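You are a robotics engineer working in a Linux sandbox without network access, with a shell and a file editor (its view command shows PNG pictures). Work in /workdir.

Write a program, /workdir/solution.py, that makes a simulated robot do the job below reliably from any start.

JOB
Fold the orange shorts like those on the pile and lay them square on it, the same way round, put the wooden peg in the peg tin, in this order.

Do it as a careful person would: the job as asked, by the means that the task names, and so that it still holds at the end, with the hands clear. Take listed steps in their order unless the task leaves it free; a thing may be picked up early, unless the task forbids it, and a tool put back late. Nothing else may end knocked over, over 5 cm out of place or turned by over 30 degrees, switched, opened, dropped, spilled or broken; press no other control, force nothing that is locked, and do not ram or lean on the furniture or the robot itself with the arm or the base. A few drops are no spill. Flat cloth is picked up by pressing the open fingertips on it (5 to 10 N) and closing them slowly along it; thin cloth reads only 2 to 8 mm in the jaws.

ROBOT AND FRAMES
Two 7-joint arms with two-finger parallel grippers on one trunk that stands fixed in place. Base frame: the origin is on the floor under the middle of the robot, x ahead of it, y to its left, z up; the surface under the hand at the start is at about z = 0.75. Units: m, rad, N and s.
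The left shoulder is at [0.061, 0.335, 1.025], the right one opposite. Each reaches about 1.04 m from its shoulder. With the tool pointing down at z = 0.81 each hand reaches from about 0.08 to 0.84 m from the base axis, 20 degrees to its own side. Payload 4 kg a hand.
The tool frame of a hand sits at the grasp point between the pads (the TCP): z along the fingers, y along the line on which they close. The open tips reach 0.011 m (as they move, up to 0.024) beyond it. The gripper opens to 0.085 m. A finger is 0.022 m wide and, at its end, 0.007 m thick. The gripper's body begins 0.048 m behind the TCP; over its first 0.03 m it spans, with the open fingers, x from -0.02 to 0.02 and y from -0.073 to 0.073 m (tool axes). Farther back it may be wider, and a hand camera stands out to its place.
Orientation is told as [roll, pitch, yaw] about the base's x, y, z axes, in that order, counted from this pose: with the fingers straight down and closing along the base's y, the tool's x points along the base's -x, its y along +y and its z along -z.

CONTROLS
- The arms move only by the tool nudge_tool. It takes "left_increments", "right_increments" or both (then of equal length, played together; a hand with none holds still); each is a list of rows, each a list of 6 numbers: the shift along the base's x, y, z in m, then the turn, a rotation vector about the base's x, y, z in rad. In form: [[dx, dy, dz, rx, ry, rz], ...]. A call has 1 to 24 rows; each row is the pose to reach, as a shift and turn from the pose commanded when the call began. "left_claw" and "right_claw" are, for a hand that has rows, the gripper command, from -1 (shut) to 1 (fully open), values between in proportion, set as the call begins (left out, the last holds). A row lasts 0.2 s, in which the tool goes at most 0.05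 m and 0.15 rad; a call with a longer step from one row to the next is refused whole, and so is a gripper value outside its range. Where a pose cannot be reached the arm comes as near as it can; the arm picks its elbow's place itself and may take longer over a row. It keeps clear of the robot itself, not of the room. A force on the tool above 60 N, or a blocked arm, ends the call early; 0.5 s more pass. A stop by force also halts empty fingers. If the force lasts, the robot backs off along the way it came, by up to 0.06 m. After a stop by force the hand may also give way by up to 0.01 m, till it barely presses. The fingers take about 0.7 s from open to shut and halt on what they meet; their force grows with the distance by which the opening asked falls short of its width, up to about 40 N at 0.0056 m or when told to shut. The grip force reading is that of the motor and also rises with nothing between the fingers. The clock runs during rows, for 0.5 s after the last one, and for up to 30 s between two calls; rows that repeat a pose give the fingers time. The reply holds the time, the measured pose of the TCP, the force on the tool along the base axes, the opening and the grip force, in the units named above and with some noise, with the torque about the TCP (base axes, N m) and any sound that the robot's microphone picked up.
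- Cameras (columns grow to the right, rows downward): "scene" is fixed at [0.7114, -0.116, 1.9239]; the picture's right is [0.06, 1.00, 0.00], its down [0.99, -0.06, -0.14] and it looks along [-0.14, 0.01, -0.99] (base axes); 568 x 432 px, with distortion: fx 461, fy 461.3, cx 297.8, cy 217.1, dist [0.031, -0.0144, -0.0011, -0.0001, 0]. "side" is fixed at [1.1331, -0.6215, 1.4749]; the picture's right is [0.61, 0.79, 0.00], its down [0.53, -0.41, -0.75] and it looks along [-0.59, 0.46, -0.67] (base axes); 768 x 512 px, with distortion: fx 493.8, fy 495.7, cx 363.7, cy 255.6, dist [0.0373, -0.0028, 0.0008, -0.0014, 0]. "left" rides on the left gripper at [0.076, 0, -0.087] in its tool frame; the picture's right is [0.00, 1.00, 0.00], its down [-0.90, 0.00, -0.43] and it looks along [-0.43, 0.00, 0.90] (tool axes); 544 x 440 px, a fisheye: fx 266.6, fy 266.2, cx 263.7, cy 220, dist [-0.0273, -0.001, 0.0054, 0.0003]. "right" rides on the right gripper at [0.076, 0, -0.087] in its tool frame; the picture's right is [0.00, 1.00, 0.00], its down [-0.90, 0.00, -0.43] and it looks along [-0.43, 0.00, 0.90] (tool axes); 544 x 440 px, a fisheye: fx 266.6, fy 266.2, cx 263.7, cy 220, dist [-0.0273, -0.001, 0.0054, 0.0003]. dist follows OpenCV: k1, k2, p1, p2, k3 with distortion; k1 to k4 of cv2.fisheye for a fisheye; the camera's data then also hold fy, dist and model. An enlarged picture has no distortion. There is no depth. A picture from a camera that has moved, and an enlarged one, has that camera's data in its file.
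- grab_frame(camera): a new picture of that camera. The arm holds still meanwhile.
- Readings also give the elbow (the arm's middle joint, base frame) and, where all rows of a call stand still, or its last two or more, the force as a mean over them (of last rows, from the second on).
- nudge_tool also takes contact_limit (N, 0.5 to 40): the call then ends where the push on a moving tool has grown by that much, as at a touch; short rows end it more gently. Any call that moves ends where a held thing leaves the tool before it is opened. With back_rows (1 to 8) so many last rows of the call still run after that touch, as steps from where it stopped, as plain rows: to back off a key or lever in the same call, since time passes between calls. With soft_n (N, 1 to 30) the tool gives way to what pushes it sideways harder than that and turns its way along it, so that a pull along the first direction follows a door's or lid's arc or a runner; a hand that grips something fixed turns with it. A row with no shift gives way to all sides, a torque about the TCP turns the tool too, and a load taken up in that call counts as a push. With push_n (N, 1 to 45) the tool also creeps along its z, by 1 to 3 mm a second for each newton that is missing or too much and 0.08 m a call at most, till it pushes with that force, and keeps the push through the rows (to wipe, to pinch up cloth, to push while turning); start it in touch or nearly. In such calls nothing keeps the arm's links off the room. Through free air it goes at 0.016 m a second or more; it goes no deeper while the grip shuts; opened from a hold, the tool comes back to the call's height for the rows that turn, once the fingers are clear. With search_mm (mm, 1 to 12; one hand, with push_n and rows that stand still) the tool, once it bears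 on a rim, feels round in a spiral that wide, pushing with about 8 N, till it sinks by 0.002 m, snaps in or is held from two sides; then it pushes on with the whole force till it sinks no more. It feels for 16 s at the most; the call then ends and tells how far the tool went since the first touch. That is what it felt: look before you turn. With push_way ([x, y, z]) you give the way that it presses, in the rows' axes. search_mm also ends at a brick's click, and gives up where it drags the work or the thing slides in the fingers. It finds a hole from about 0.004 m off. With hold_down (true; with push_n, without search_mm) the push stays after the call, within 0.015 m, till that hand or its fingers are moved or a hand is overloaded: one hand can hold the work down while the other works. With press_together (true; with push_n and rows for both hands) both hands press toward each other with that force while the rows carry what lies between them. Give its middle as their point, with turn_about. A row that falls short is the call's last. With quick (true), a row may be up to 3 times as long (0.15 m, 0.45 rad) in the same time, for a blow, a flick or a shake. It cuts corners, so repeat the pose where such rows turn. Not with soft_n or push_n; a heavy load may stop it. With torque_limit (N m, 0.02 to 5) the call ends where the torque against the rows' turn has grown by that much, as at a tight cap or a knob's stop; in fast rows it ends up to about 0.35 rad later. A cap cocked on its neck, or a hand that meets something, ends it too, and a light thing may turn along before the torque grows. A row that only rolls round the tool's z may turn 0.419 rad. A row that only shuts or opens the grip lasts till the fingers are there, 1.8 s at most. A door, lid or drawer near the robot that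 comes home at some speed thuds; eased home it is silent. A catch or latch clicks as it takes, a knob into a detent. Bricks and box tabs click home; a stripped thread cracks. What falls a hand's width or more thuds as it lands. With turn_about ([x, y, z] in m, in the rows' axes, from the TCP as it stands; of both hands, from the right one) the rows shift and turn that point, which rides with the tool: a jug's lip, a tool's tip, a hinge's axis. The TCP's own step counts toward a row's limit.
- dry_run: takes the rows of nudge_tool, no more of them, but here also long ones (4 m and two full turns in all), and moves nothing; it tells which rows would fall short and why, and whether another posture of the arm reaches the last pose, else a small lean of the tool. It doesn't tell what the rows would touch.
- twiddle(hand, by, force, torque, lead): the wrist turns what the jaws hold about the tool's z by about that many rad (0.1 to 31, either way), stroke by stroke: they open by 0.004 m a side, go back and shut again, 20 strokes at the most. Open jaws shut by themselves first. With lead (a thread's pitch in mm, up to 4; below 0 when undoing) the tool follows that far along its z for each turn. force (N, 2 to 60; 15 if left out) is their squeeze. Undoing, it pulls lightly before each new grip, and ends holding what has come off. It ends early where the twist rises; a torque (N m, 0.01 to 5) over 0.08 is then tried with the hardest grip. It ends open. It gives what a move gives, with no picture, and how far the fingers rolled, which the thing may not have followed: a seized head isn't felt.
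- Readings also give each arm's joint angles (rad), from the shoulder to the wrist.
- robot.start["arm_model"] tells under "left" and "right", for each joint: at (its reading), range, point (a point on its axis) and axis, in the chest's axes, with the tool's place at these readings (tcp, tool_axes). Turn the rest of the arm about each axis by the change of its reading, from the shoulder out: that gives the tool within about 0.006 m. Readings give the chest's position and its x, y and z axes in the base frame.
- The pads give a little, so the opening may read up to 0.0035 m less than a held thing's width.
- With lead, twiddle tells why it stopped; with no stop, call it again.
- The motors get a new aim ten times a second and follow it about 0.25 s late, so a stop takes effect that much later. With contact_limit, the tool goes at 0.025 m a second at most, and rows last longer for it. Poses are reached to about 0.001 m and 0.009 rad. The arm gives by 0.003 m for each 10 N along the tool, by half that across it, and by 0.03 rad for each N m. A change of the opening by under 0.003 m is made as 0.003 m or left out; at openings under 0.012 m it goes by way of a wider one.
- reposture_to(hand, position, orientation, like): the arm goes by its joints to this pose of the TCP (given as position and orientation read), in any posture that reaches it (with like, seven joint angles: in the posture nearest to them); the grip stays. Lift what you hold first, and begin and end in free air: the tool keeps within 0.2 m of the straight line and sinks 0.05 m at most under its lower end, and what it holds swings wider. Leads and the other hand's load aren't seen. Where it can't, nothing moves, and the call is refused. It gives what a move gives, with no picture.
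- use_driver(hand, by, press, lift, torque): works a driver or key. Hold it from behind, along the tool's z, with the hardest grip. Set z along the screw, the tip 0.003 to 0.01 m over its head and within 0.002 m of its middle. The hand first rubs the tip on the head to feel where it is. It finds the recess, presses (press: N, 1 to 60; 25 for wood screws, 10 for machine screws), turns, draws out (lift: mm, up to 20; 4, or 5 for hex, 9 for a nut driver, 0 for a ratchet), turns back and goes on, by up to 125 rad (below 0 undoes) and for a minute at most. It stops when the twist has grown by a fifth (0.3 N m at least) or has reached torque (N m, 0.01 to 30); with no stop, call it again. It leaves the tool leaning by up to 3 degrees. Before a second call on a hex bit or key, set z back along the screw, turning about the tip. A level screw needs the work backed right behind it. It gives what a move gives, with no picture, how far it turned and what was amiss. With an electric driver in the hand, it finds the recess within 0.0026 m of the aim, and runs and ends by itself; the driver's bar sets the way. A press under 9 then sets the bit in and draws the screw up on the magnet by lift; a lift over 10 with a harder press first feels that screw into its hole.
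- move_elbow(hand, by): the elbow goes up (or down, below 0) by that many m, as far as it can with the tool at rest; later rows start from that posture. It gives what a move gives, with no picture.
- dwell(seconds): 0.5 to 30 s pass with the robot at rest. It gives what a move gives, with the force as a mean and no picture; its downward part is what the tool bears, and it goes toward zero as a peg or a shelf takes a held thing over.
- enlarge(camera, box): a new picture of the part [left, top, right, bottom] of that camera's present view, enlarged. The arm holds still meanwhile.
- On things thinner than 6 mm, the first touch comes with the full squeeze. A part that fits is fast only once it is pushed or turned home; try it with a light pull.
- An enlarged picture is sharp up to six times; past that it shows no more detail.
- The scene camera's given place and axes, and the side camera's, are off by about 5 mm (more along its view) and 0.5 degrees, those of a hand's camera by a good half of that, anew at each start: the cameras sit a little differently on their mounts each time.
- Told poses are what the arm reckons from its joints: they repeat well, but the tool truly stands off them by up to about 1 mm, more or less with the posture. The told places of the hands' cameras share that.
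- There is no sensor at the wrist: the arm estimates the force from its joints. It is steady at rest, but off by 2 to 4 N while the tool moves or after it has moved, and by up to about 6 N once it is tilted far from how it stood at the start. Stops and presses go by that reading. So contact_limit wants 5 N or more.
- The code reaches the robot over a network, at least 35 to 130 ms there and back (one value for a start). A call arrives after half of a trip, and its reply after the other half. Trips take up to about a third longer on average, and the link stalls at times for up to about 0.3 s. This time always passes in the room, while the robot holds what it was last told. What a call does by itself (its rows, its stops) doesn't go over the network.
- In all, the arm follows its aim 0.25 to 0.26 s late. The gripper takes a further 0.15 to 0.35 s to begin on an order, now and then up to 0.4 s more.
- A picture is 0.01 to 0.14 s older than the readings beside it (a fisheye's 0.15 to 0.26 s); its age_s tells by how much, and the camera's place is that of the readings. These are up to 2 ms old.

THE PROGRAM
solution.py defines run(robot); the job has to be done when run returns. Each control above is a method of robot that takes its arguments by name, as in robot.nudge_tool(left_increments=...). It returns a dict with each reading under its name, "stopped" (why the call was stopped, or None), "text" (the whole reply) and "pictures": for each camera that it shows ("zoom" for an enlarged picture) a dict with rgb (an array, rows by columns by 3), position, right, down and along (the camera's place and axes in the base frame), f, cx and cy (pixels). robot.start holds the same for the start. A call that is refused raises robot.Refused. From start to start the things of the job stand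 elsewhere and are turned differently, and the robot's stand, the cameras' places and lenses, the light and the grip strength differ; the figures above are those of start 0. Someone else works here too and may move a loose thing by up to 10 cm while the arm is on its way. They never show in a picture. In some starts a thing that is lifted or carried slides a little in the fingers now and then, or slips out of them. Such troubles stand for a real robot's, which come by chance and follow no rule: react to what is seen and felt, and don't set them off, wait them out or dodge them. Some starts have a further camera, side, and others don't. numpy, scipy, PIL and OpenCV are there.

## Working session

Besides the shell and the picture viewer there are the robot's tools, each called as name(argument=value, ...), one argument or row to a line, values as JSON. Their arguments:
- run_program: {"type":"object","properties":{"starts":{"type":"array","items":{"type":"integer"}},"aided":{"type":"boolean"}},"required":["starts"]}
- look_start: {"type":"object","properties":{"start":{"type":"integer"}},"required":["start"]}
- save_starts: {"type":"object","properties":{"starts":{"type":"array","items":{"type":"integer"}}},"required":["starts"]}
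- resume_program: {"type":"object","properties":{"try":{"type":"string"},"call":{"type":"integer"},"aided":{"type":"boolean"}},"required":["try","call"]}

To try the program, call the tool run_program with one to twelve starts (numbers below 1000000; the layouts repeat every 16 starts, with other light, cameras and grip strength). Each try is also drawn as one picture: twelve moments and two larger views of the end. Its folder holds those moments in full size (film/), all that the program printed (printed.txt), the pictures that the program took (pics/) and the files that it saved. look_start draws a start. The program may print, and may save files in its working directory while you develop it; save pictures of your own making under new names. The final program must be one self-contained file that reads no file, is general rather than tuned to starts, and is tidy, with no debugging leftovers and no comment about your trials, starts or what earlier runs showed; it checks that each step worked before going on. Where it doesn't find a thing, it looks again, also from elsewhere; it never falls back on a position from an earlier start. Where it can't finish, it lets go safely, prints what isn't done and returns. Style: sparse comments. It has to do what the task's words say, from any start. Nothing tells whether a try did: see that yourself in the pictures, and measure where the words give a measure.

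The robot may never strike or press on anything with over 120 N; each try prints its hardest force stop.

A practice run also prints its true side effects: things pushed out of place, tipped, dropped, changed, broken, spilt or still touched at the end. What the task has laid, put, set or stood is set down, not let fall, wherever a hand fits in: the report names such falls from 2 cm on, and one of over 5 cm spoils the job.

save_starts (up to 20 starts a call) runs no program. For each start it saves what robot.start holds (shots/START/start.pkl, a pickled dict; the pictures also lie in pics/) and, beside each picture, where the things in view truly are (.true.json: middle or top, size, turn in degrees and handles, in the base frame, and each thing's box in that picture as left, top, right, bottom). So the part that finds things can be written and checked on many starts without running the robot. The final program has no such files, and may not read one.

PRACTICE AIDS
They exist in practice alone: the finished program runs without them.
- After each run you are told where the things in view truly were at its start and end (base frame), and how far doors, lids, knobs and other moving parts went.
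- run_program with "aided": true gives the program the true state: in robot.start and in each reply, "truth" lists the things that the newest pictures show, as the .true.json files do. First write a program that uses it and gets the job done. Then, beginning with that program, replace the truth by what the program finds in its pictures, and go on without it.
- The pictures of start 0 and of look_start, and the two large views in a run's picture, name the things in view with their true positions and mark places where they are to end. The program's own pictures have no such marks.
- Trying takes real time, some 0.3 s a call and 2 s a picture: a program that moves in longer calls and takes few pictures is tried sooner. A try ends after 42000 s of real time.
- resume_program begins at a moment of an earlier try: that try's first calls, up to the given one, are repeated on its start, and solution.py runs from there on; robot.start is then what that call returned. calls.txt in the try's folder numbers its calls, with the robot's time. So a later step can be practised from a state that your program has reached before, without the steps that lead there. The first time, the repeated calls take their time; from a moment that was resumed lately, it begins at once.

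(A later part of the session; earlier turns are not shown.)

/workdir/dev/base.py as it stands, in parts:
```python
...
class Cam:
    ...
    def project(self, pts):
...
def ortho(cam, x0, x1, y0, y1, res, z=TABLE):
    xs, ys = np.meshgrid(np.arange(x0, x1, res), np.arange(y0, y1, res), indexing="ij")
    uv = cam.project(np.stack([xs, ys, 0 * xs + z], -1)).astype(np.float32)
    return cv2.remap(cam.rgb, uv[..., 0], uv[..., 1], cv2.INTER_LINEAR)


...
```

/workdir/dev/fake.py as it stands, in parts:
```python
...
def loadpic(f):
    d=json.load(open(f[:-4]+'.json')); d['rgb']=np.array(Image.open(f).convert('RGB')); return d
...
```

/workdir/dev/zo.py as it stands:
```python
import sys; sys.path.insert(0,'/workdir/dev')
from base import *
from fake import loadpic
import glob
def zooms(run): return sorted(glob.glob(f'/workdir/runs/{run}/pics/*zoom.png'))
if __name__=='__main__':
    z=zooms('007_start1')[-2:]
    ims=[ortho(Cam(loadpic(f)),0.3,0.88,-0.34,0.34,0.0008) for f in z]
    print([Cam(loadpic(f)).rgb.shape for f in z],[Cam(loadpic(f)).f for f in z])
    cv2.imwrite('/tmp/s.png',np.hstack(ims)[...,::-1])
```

View /tmp/s.png

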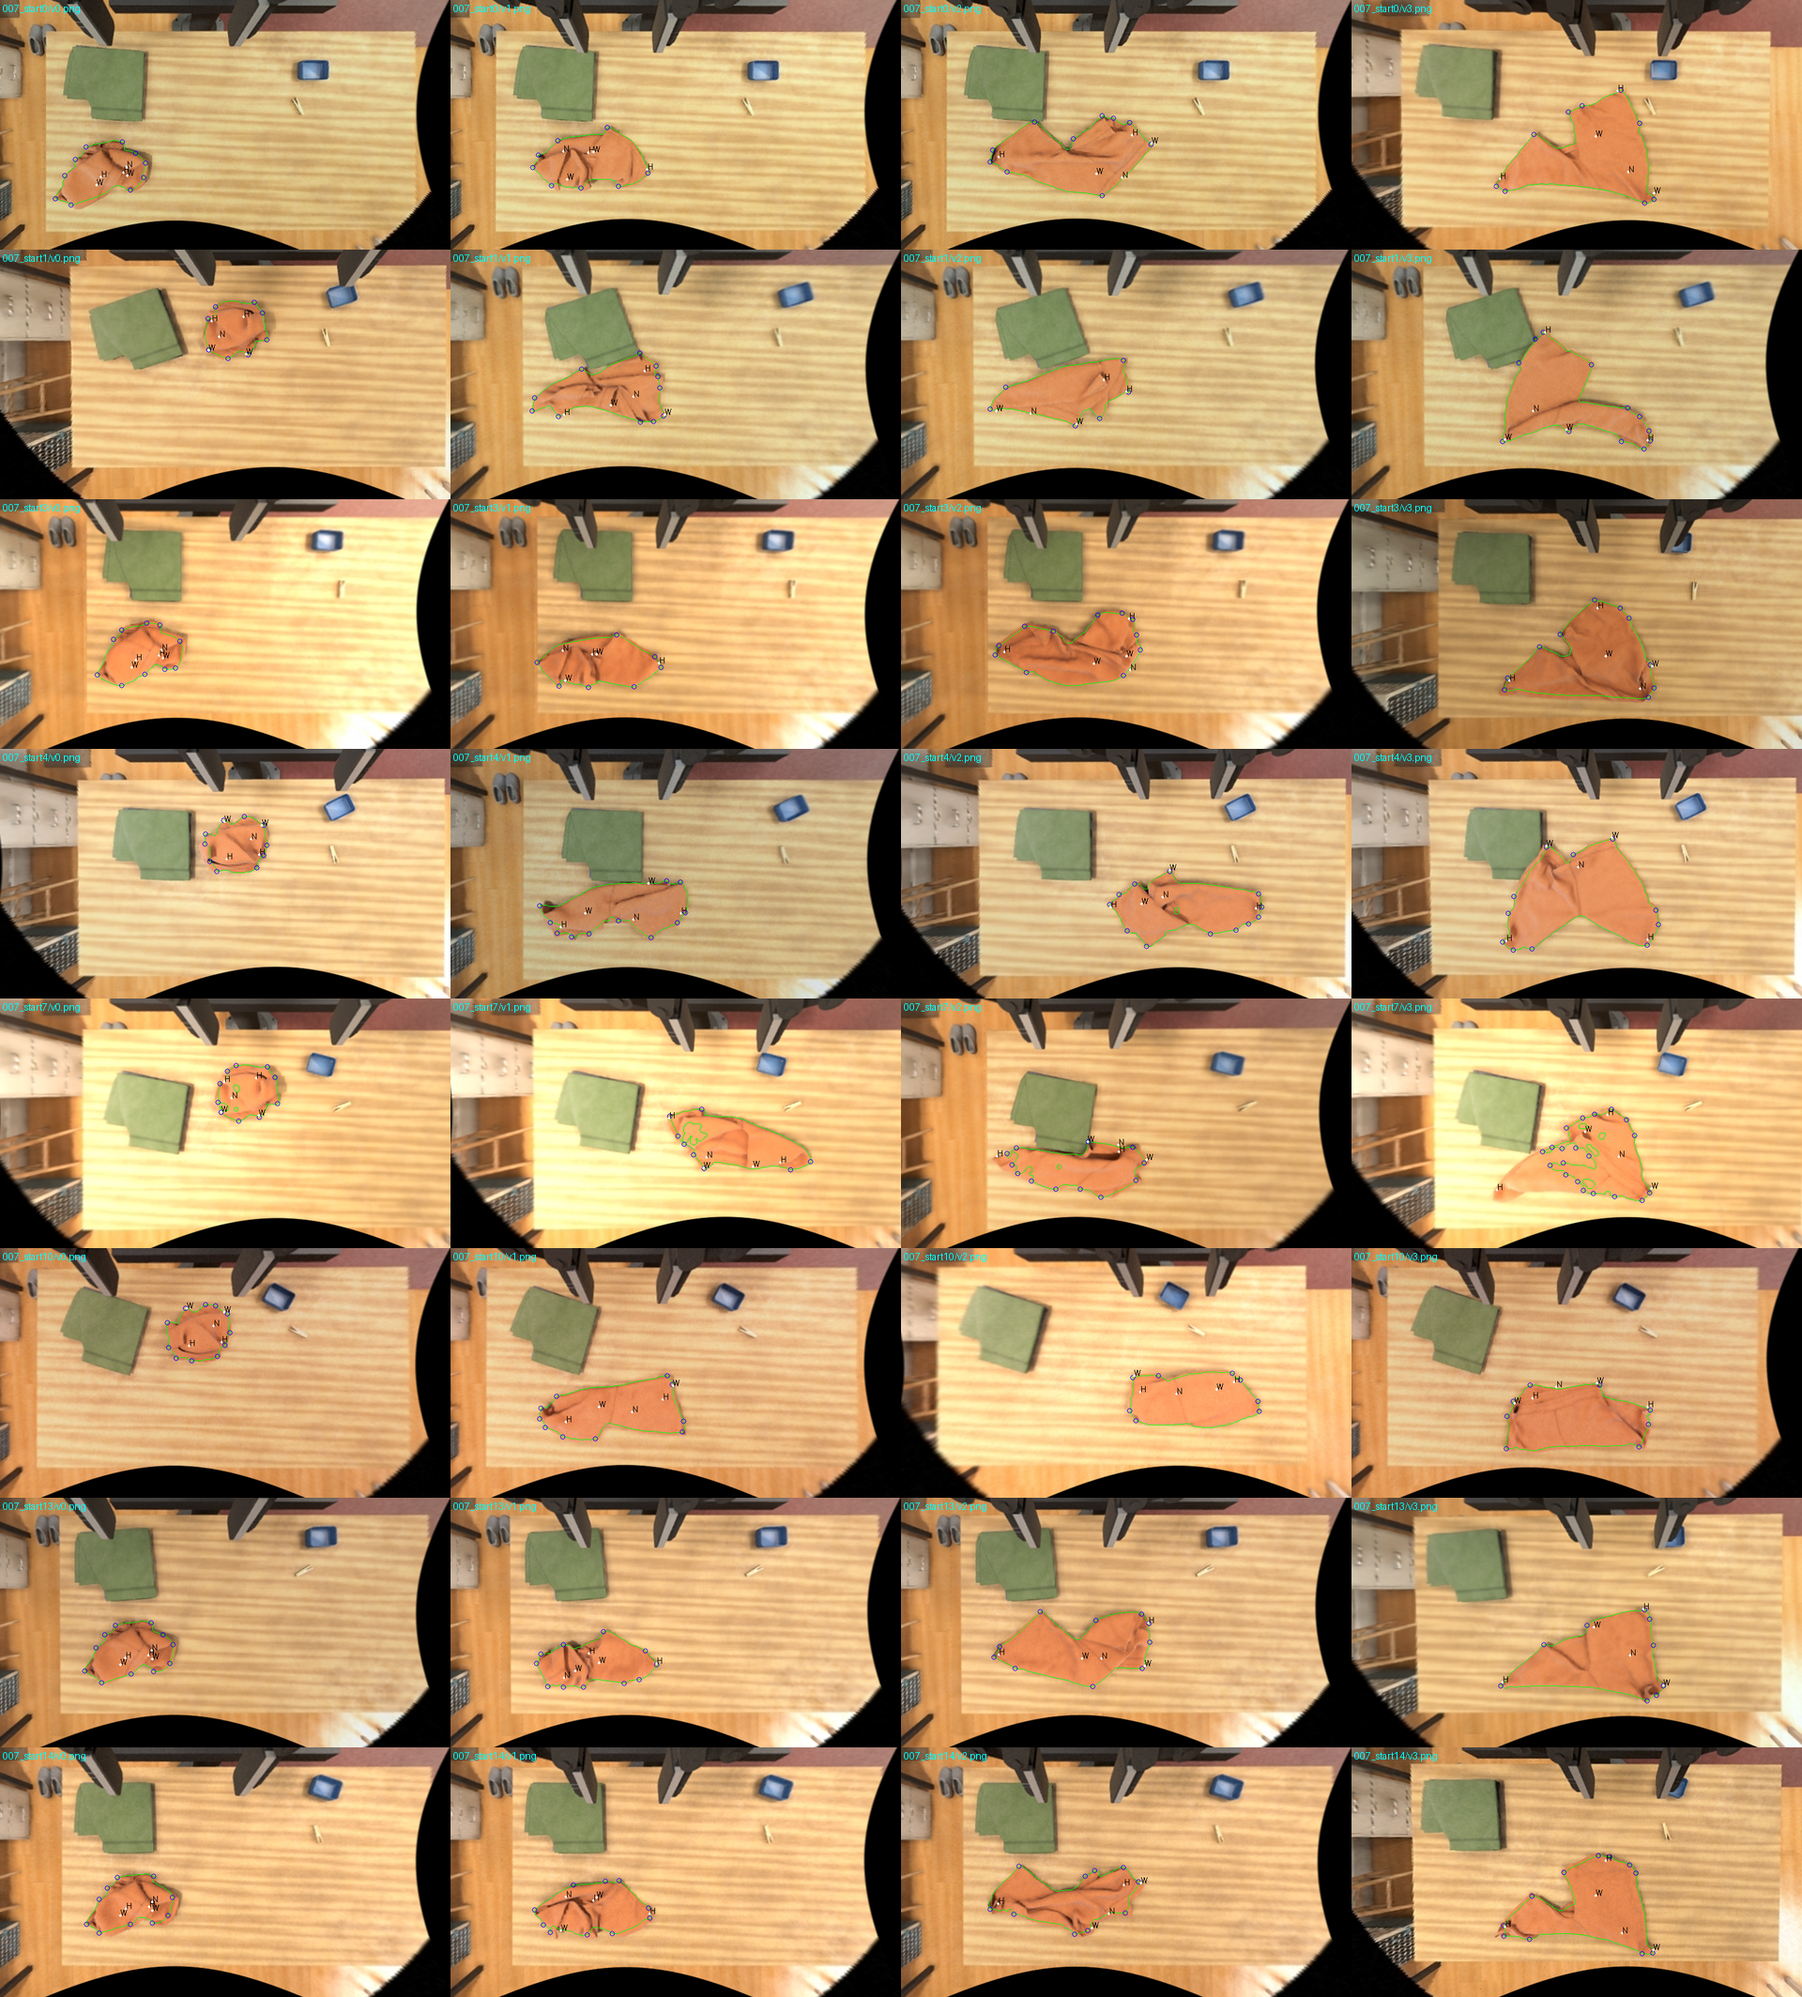

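```bash
cd /workdir; cat solution.py; cat > dev/t5.py <<'E'
import sys; sys.path.insert(0,'/workdir/dev')
from base import *
import pickle
rows=[]
for s in [1,6,7,11]:
    o=pickle.load(open(f'/workdir/runs/008_start{s}/out.pkl','rb'))
    if s==1: print(type(o),o.keys() if isinstance(o,dict) else len(o)); print({k:(type(v),list(v.keys()) if isinstance(v,dict) else '') for k,v in o.items()})
E
python3 dev/t5.py
```

```text
import sys; sys.path.insert(0,'/workdir/dev')
from base import *
import pickle
def dry(g,ways):
    args={}
    for h,w in ways.items():
        p0,r0=g.pos(h),g.rot(h)
        args[h+"_increments"]=[[float(v) for v in np.r_[p-p0,Rot.from_matrix(r@r0.T).as_rotvec()]] for p,r in w]
    t=time.time()
    try: r=g.robot.dry_run(**args)
    except Exception as e: log("REFUSED",e); return
    log("DRY %.1f"%(time.time()-t),{k:v for k,v in r.items() if k not in("truth","pictures")})
def run(robot):
    g = Rig(robot)
    for h in HANDS: g.repose(h,*park_pose(h))
    g.move({h:survey_pose(h) for h in HANDS})
    out={}
    for h in HANDS:
        cam=g.shot(h)
        out[h]=robot.enlarge(camera=h,box=[60,0,470,410])["pictures"]["zoom"]
    for t in g.truth:
        if t["name"]=="wooden peg": peg=np.array(t["centre"])
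    cam=g.shot("left"); u=cam.project(peg)
    out["peg"]=robot.enlarge(camera="left",box=[int(v) for v in np.r_[u-50,u+50]])["pictures"]["zoom"]
    g.move({"right":([0.5,-0.42,1.2],tool(PI,(0.1,0)))})
    out["pile"]=robot.enlarge(camera="right",box=[130,0,400,270])["pictures"]["zoom"]
    g.shot("right"); out["truth"]=g.truth
    pickle.dump(out,open("out.pkl","wb"))
    g.move({h:survey_pose(h) for h in HANDS})
    for a,b in [((0.66,0.05),(0.39,0.05)),((0.66,0.1),(0.41,0.03)),((0.9,0.1),(0.5,0.2)),((0.3,-0.36),(0.3,-0.63)),((0.28,-0.15),(0.28,-0.42))]:
        dry(g,{h:[ease(h,[*p,z],tool(PI)) for z in (1.0,0.9,0.8)] for h,p in zip(HANDS,(a,b))})
<class 'dict'> dict_keys(['left', 'right', 'peg', 'pile', 'truth'])
{'left': (<class 'dict'>, ['position', 'right', 'down', 'along', 'f', 'cx', 'cy', 'age_s', 'rgb']), 'right': (<class 'dict'>, ['position', 'right', 'down', 'along', 'f', 'cx', 'cy', 'age_s', 'rgb']), 'peg': (<class 'dict'>, ['position', 'right', 'down', 'along', 'f', 'cx', 'cy', 'age_s', 'rgb']), 'pile': (<class 'dict'>, ['position', 'right', 'down', 'along', 'f', 'cx', 'cy', 'age_s', 'rgb']), 'truth': (<class 'list'>, '')}
```

```bash
cd /workdir; cat > dev/t5.py <<'E'
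import sys; sys.path.insert(0,'/workdir/dev')
from base import *
import pickle
rows=[]
for s in [1,6,7,11]:
    o=pickle.load(open(f'/workdir/runs/008_start{s}/out.pkl','rb'))
    rows.append(np.hstack([cv2.resize(np.asarray(o[k]['rgb']),(470,470),interpolation=cv2.INTER_AREA) for k in ('left','right','peg','pile')]))
    if s==11:
        for t in o['truth']: print(t)
        print({k:o['left'][k] for k in o['left'] if k!='rgb'})
cv2.imwrite('/tmp/s.png',np.vstack(rows)[...,::-1])
E
python3 dev/t5.py
```

```text
{'name': 'orange walking shorts', 'centre': [0.764, -0.509, 0.778], 'corners': [[0.864, -0.632, 0.781], [0.828, -0.355, 0.774], [0.726, -0.334, 0.792], [0.715, -0.608, 0.767]], 'top_z': 0.838, 'own_corners': [[0.802, -0.53, 0.751], [0.791, -0.438, 0.751], [0.805, -0.424, 0.794], [0.831, -0.55, 0.76]], 'lies_open': 0.22, 'neck': [0.771, -0.426, 0.801]}
{'name': 'wooden peg', 'centre': [0.521, 0.243, 0.755], 'size': [0.072, 0.018, 0.01], 'yaw': -81.0, 'tilt': 0, 'foot_top_z': [0.75, 0.76]}
{'name': 'peg tin', 'top': [0.362, 0.274, 0.754], 'size': [0.094, 0.069], 'yaw': 89.0}
{'name': 'folded shorts', 'centre': [0.432, -0.52, 0.774], 'size': [0.317, 0.278, 0.016], 'yaw': -86.0, 'tilt': 0, 'foot_top_z': [0.766, 0.782]}
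{'position': array([0.518 , 0.2004, 1.3545]), 'right': array([ 0.0012, -1.    , -0.0036]), 'down': array([-0.9891, -0.0017,  0.1472]), 'along': array([-0.1472,  0.0033, -0.9891]), 'f': 126.8, 'cx': 271.8, 'cy': 271.8, 'age_s': 0.194}
```

View /tmp/s.png

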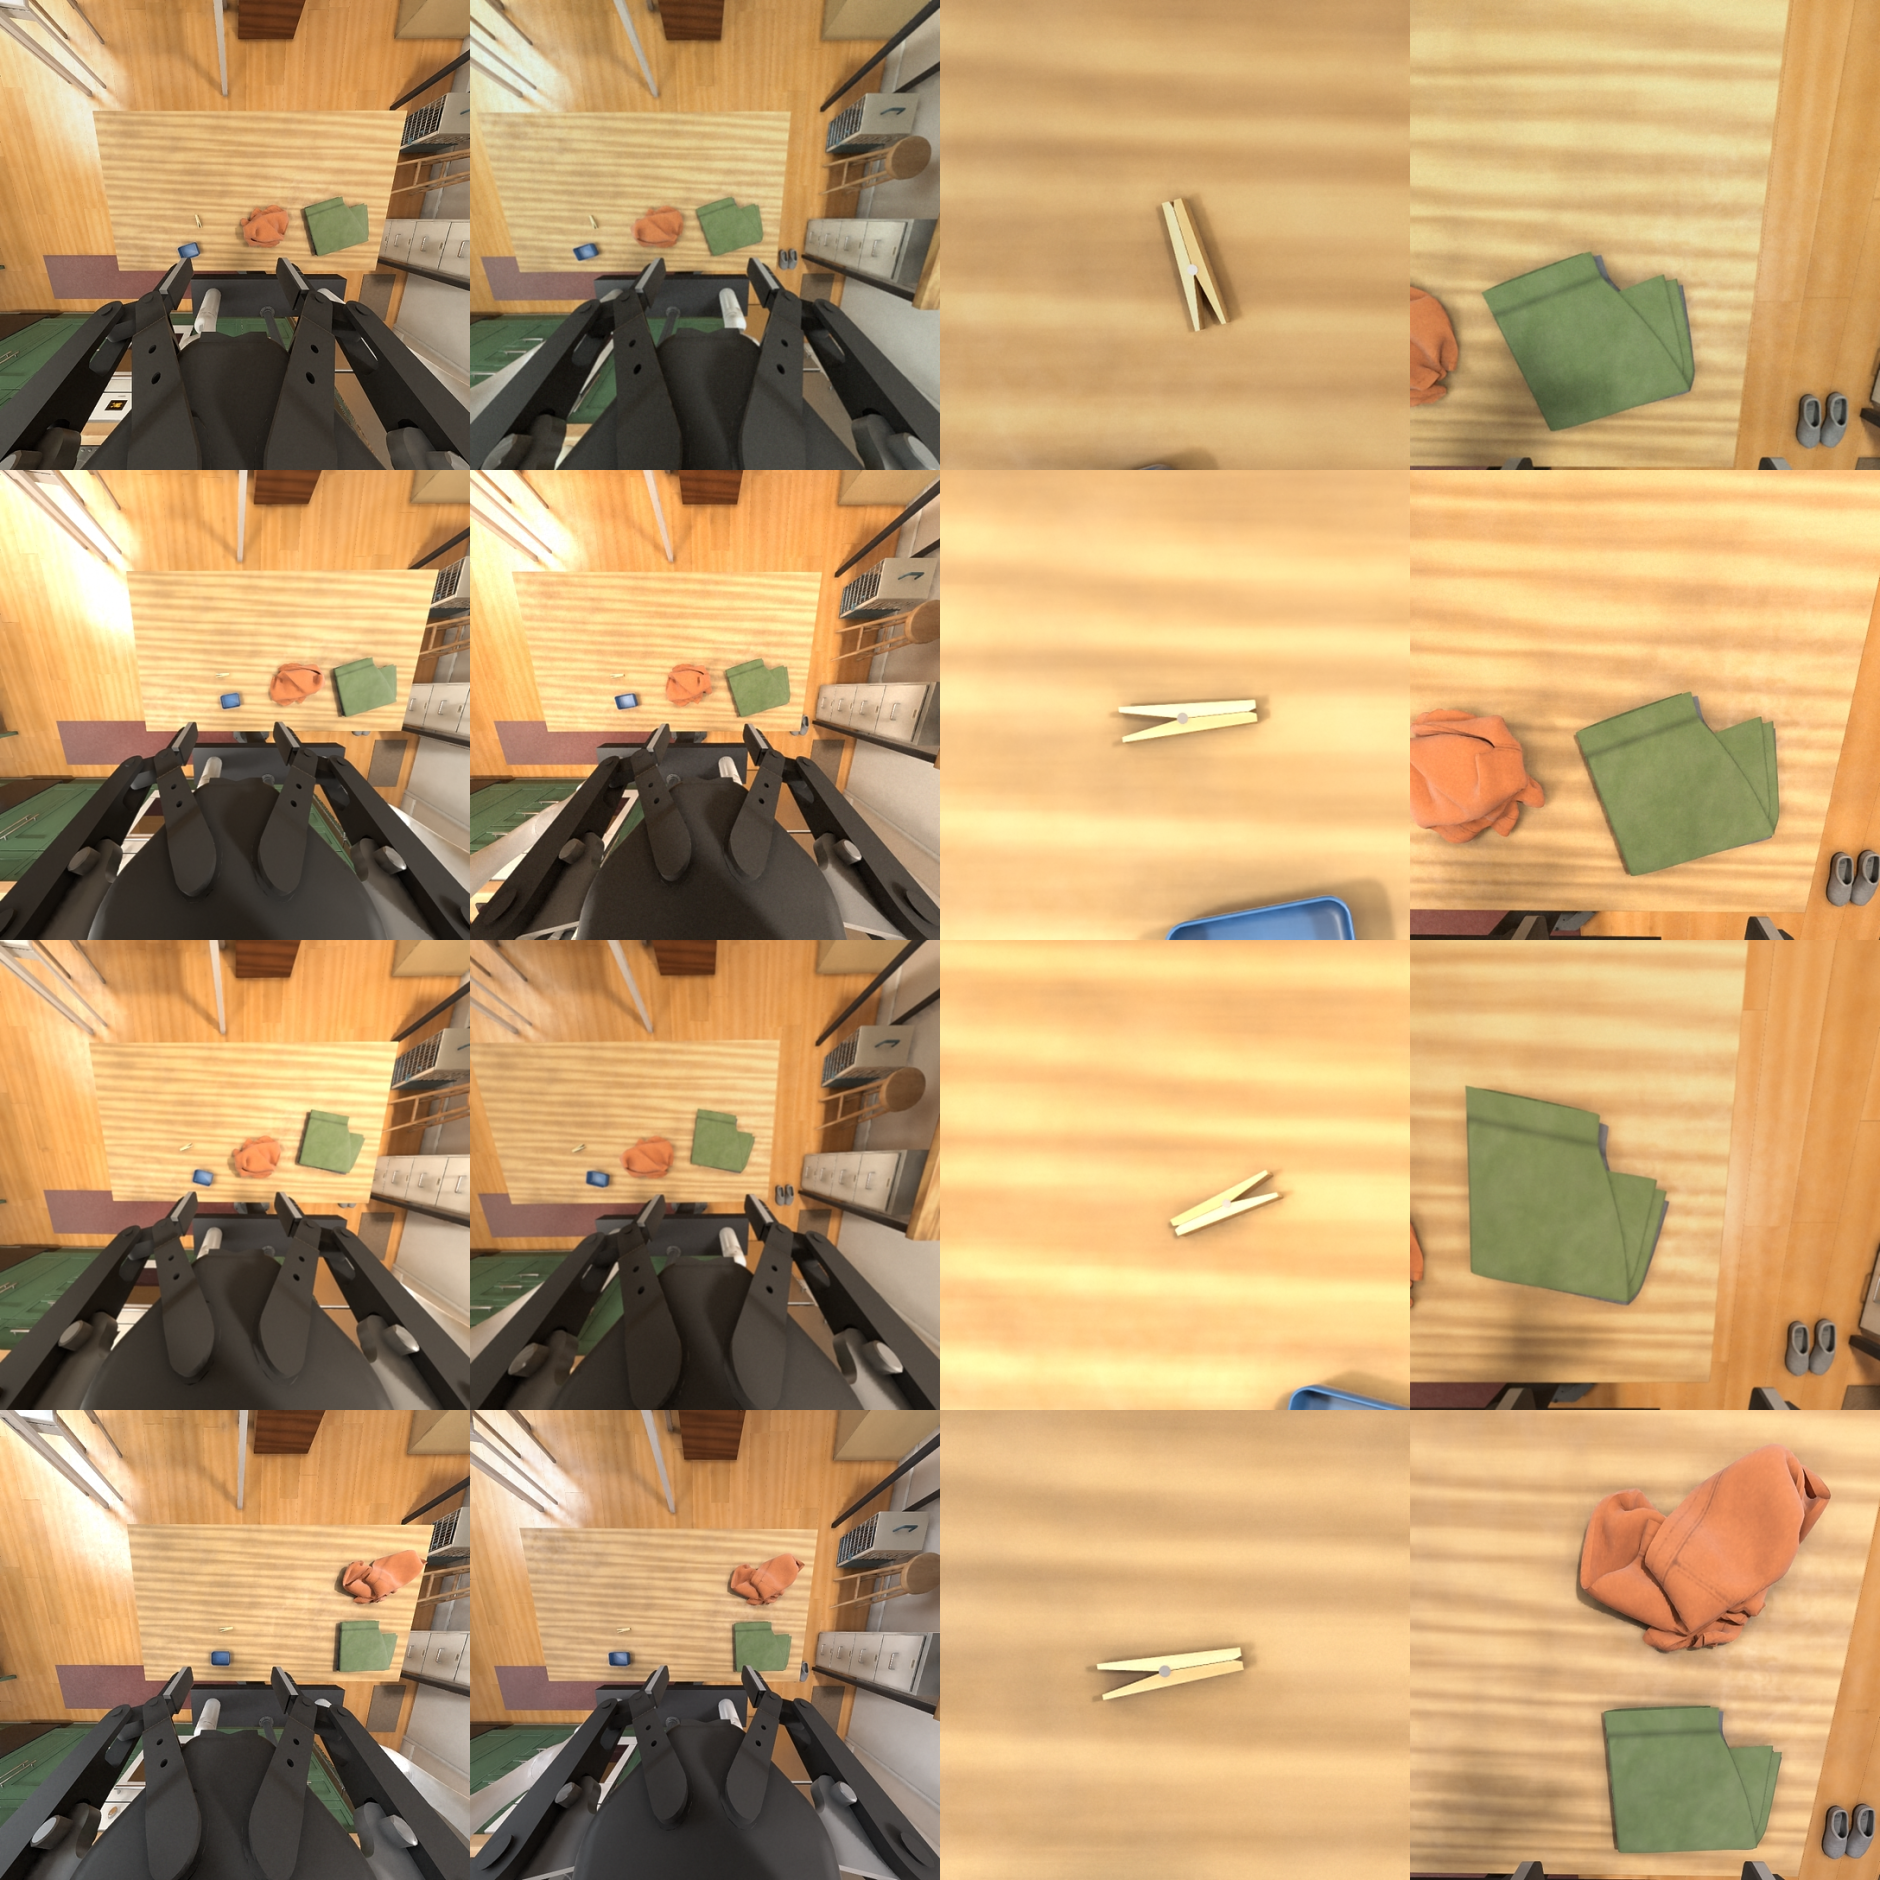

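```bash
cd /workdir; cat > dev/t6.py <<'E'
import sys; sys.path.insert(0,'/workdir/dev')
from zo import *
ims=[]
for run,k in [('007_start1',-2),('007_start4',-1),('007_start0',6),('007_start13',6),('007_start14',6),('007_start3',6)]:
    z=zooms(run); c=Cam(loadpic(z[k])); ims.append(cv2.resize(c.rgb,(640,640),interpolation=cv2.INTER_CUBIC))
cv2.imwrite('/tmp/s.png',np.vstack([np.hstack(ims[:3]),np.hstack(ims[3:])])[...,::-1])
E
python3 dev/t6.py
```

```text
(no output)
```

View /tmp/s.png

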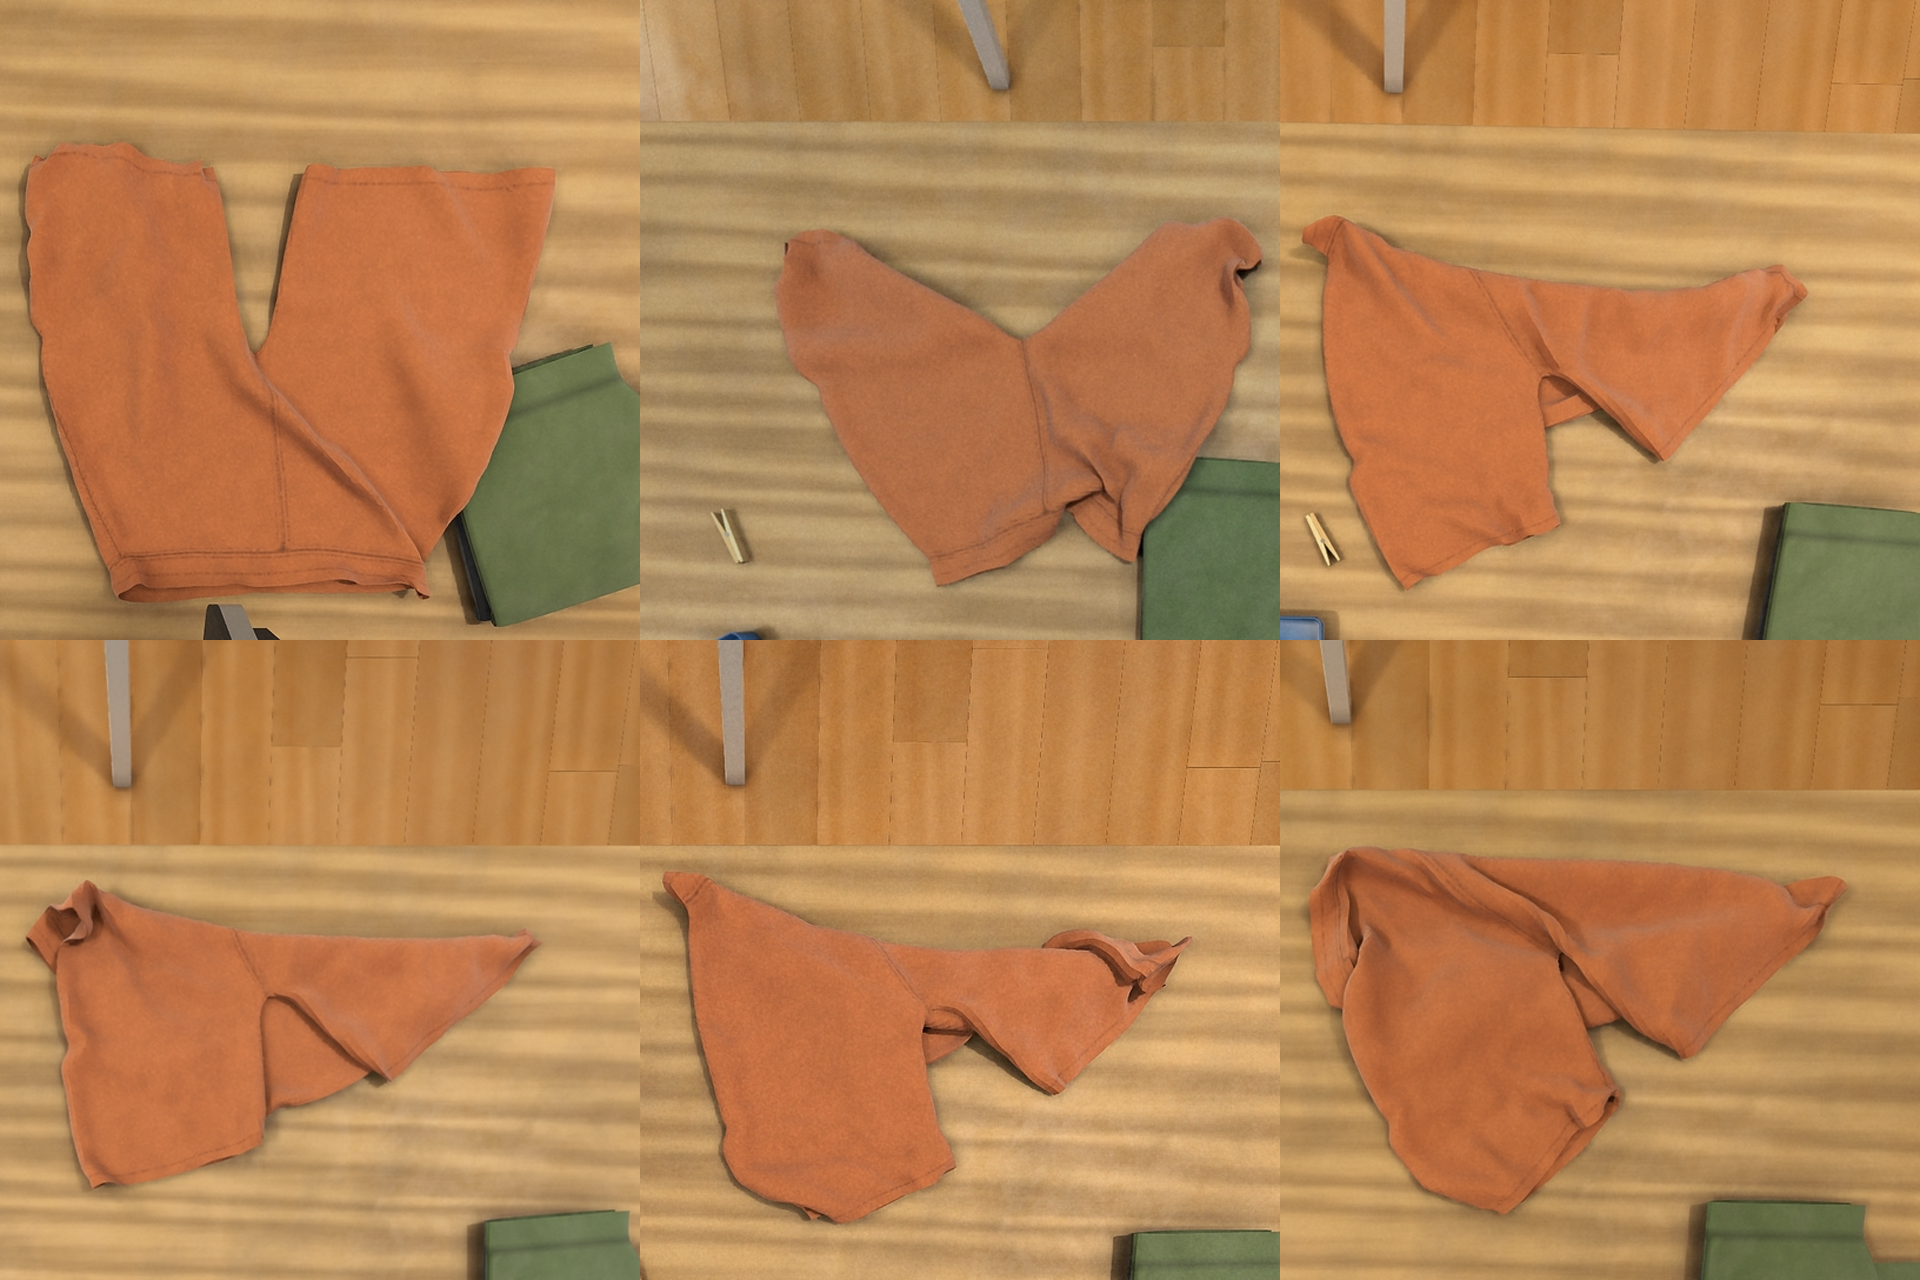

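```bash
cd /workdir; cat > dev/t7.py <<'E'
import sys; sys.path.insert(0,'/workdir/dev')
from zo import *
import json,pickle
ims=[]
for s in range(16):
    th={}
    for f in glob.glob(f'/workdir/shots/{s}/pics/*.true.json'):
        for t in json.load(open(f))['things']:
            k=t['name']+('top' if t['name']=='folded shorts' and t['centre'][2]>0.77 else '')
            th[k]=t
    print(s,[(k[:6],(v.get('centre') or v.get('top'))[:2],v.get('yaw')) for k,v in th.items() if k!='folded shorts'])
    c=Cam(loadpic(f'/workdir/shots/{s}/pics/000_scene.png'))
    im=ortho(c,0.1,1.2,-0.85,0.85,0.0036).copy()
    for x in np.arange(0.2,1.2,0.1): cv2.line(im,(0,int((x-0.1)/0.0036)),(12 if abs(x-1.0)>.01 else 470,int((x-0.1)/0.0036)),(0,0,255),1)
    for y in (-0.6,0,0.6): cv2.line(im,(int((y+.85)/.0036),290),(int((y+.85)/.0036),305),(0,0,255),1)
    cv2.putText(im,str(s),(15,20),0,0.7,(0,255,255),2)
    ims.append(im)
cv2.imwrite('/tmp/s.png',np.vstack([np.hstack(ims[i:i+4]) for i in range(0,16,4)])[...,::-1])
E
python3 dev/t7.py
```

```text
0 [('orange', [0.82, -0.479], None), ('wooden', [0.573, 0.29], 28.0), ('peg ti', [0.43, 0.338], 90.0), ('folded', [0.483, -0.472], -93.0)]
1 [('orange', [0.473, 0.053], None), ('wooden', [0.506, 0.394], 15.0), ('peg ti', [0.344, 0.449], -73.0)]
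2 [('orange', [0.754, -0.431], None), ('wooden', [0.521, 0.345], -44.0), ('peg ti', [0.323, 0.295], -57.0), ('folded', [0.422, -0.451], -89.0)]
3 [('orange', [0.755, -0.339], None), ('wooden', [0.512, 0.465], -6.0), ('peg ti', [0.322, 0.396], -94.0), ('folded', [0.424, -0.332], -90.0)]
4 [('orange', [0.537, 0.026], None), ('wooden', [0.572, 0.423], -163.0), ('peg ti', [0.39, 0.439], -64.0)]
5 [('orange', [0.757, -0.33], None), ('wooden', [0.541, 0.503], -130.0), ('peg ti', [0.299, 0.424], -113.0), ('folded', [0.428, -0.333], -91.0)]
6 [('orange', [0.537, -0.124], None), ('wooden', [0.587, 0.269], -84.0), ('peg ti', [0.45, 0.227], -80.0)]
7 [('orange', [0.523, 0.103], None), ('wooden', [0.578, 0.468], 113.0), ('peg ti', [0.415, 0.381], -104.0)]
8 [('orange', [0.473, -0.047], None), ('wooden', [0.449, 0.346], -137.0), ('peg ti', [0.337, 0.234], -95.0)]
9 [('orange', [0.473, 0.003], None), ('wooden', [0.519, 0.359], 131.0), ('peg ti', [0.301, 0.343], -91.0)]
10 [('orange', [0.487, -0.123], None), ('wooden', [0.48, 0.279], 61.0), ('peg ti', [0.346, 0.193], -119.0), ('folded', [0.471, -0.492], -106.0)]
11 [('orange', [0.764, -0.509], None), ('wooden', [0.521, 0.243], -81.0), ('peg ti', [0.362, 0.274], 89.0), ('folded', [0.432, -0.52], -86.0)]
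12 [('orange', [0.797, -0.472], None), ('wooden', [0.495, 0.282], -28.0), ('peg ti', [0.353, 0.233], -104.0), ('folded', [0.483, -0.467], -89.0)]
13 [('orange', [0.753, -0.376], None), ('wooden', [0.446, 0.311], -61.0), ('peg ti', [0.316, 0.369], -88.0), ('folded', [0.429, -0.438], -85.0)]
14 [('orange', [0.759, -0.374], None), ('wooden', [0.491, 0.356], -163.0), ('peg ti', [0.312, 0.376], -109.0), ('folded', [0.431, -0.447], -88.0)]
15 [('orange', [0.735, -0.488], None), ('wooden', [0.507, 0.272], 44.0), ('peg ti', [0.335, 0.301], -85.0), ('folded', [0.437, -0.475], -88.0)]
```

View /tmp/s.png

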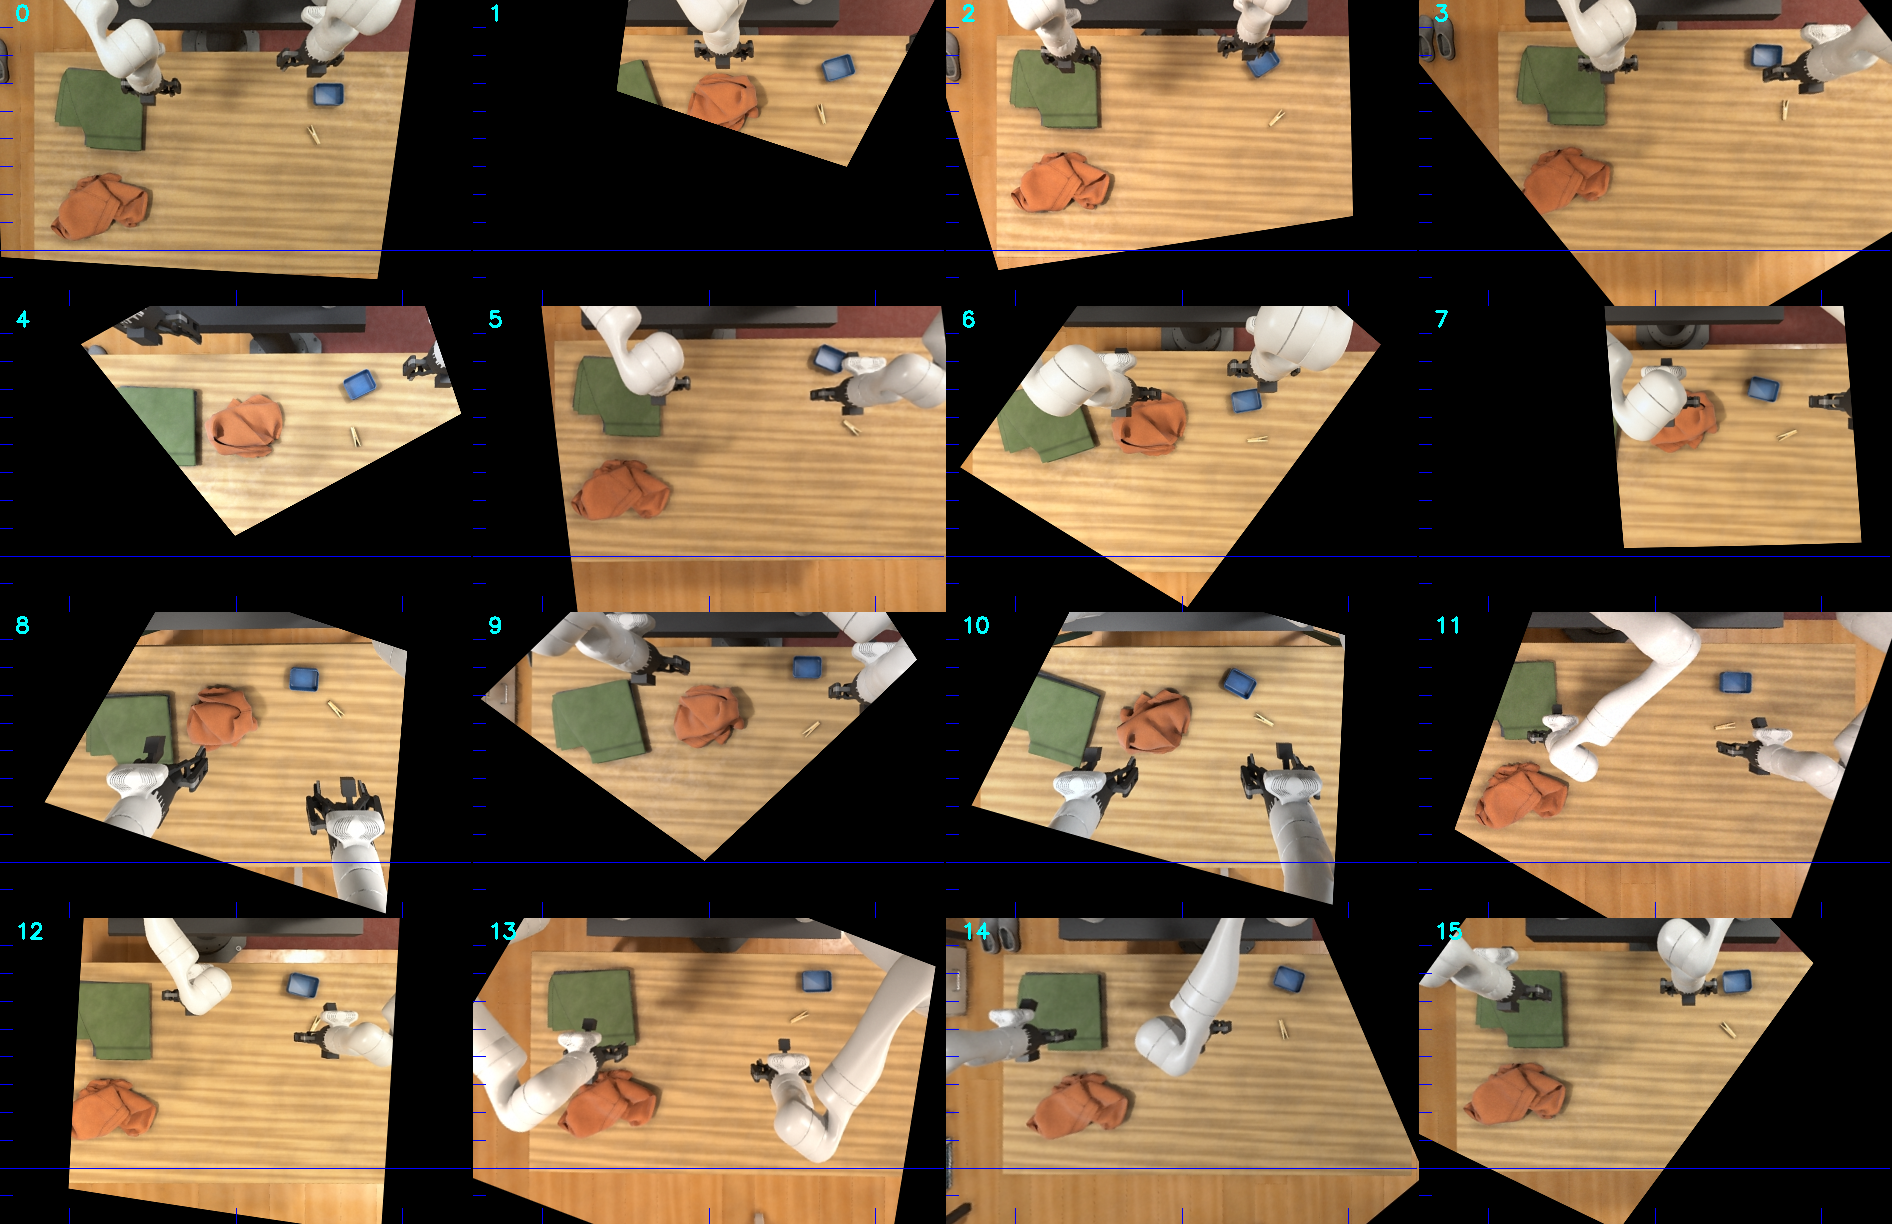

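```bash
cd /workdir; cat > dev/t8.py <<'E'
import sys; sys.path.insert(0,'/workdir/dev')
from base import *
import pickle
ims=[]
for s in (11,5,10):
    o=pickle.load(open(f'/workdir/runs/008_start{s}/out.pkl','rb'))
    t={11:(0.432,-0.52,-86),5:(0.428,-0.333,-91),10:(0.471,-0.492,-106)}[s]
    c=Cam(o['pile']); yaw=np.radians(t[2]); b=np.array([np.cos(yaw),np.sin(yaw)]); a=np.array([-b[1],b[0]])
    org=np.array(t[:2])-0.139*a-0.1585*b
    A,B=np.meshgrid(np.arange(-0.03,0.32,0.0006),np.arange(-0.03,0.35,0.0006),indexing='ij')
    P=org+A[...,None]*a+B[...,None]*b
    uv=c.project(np.dstack([P,0*A+0.782])).astype(np.float32)
    im=cv2.remap(c.rgb,uv[...,0],uv[...,1],cv2.INTER_CUBIC)
    for v in np.arange(0,0.34,0.05):
        k=int((v+0.03)/0.0006)
        im[k,::6]=(255,0,0); im[::6,k]=(255,0,0)
    ims.append(im)
cv2.imwrite('/tmp/s.png',np.hstack(ims)[...,::-1])
E
python3 dev/t8.py
```

```text
(no output)
```

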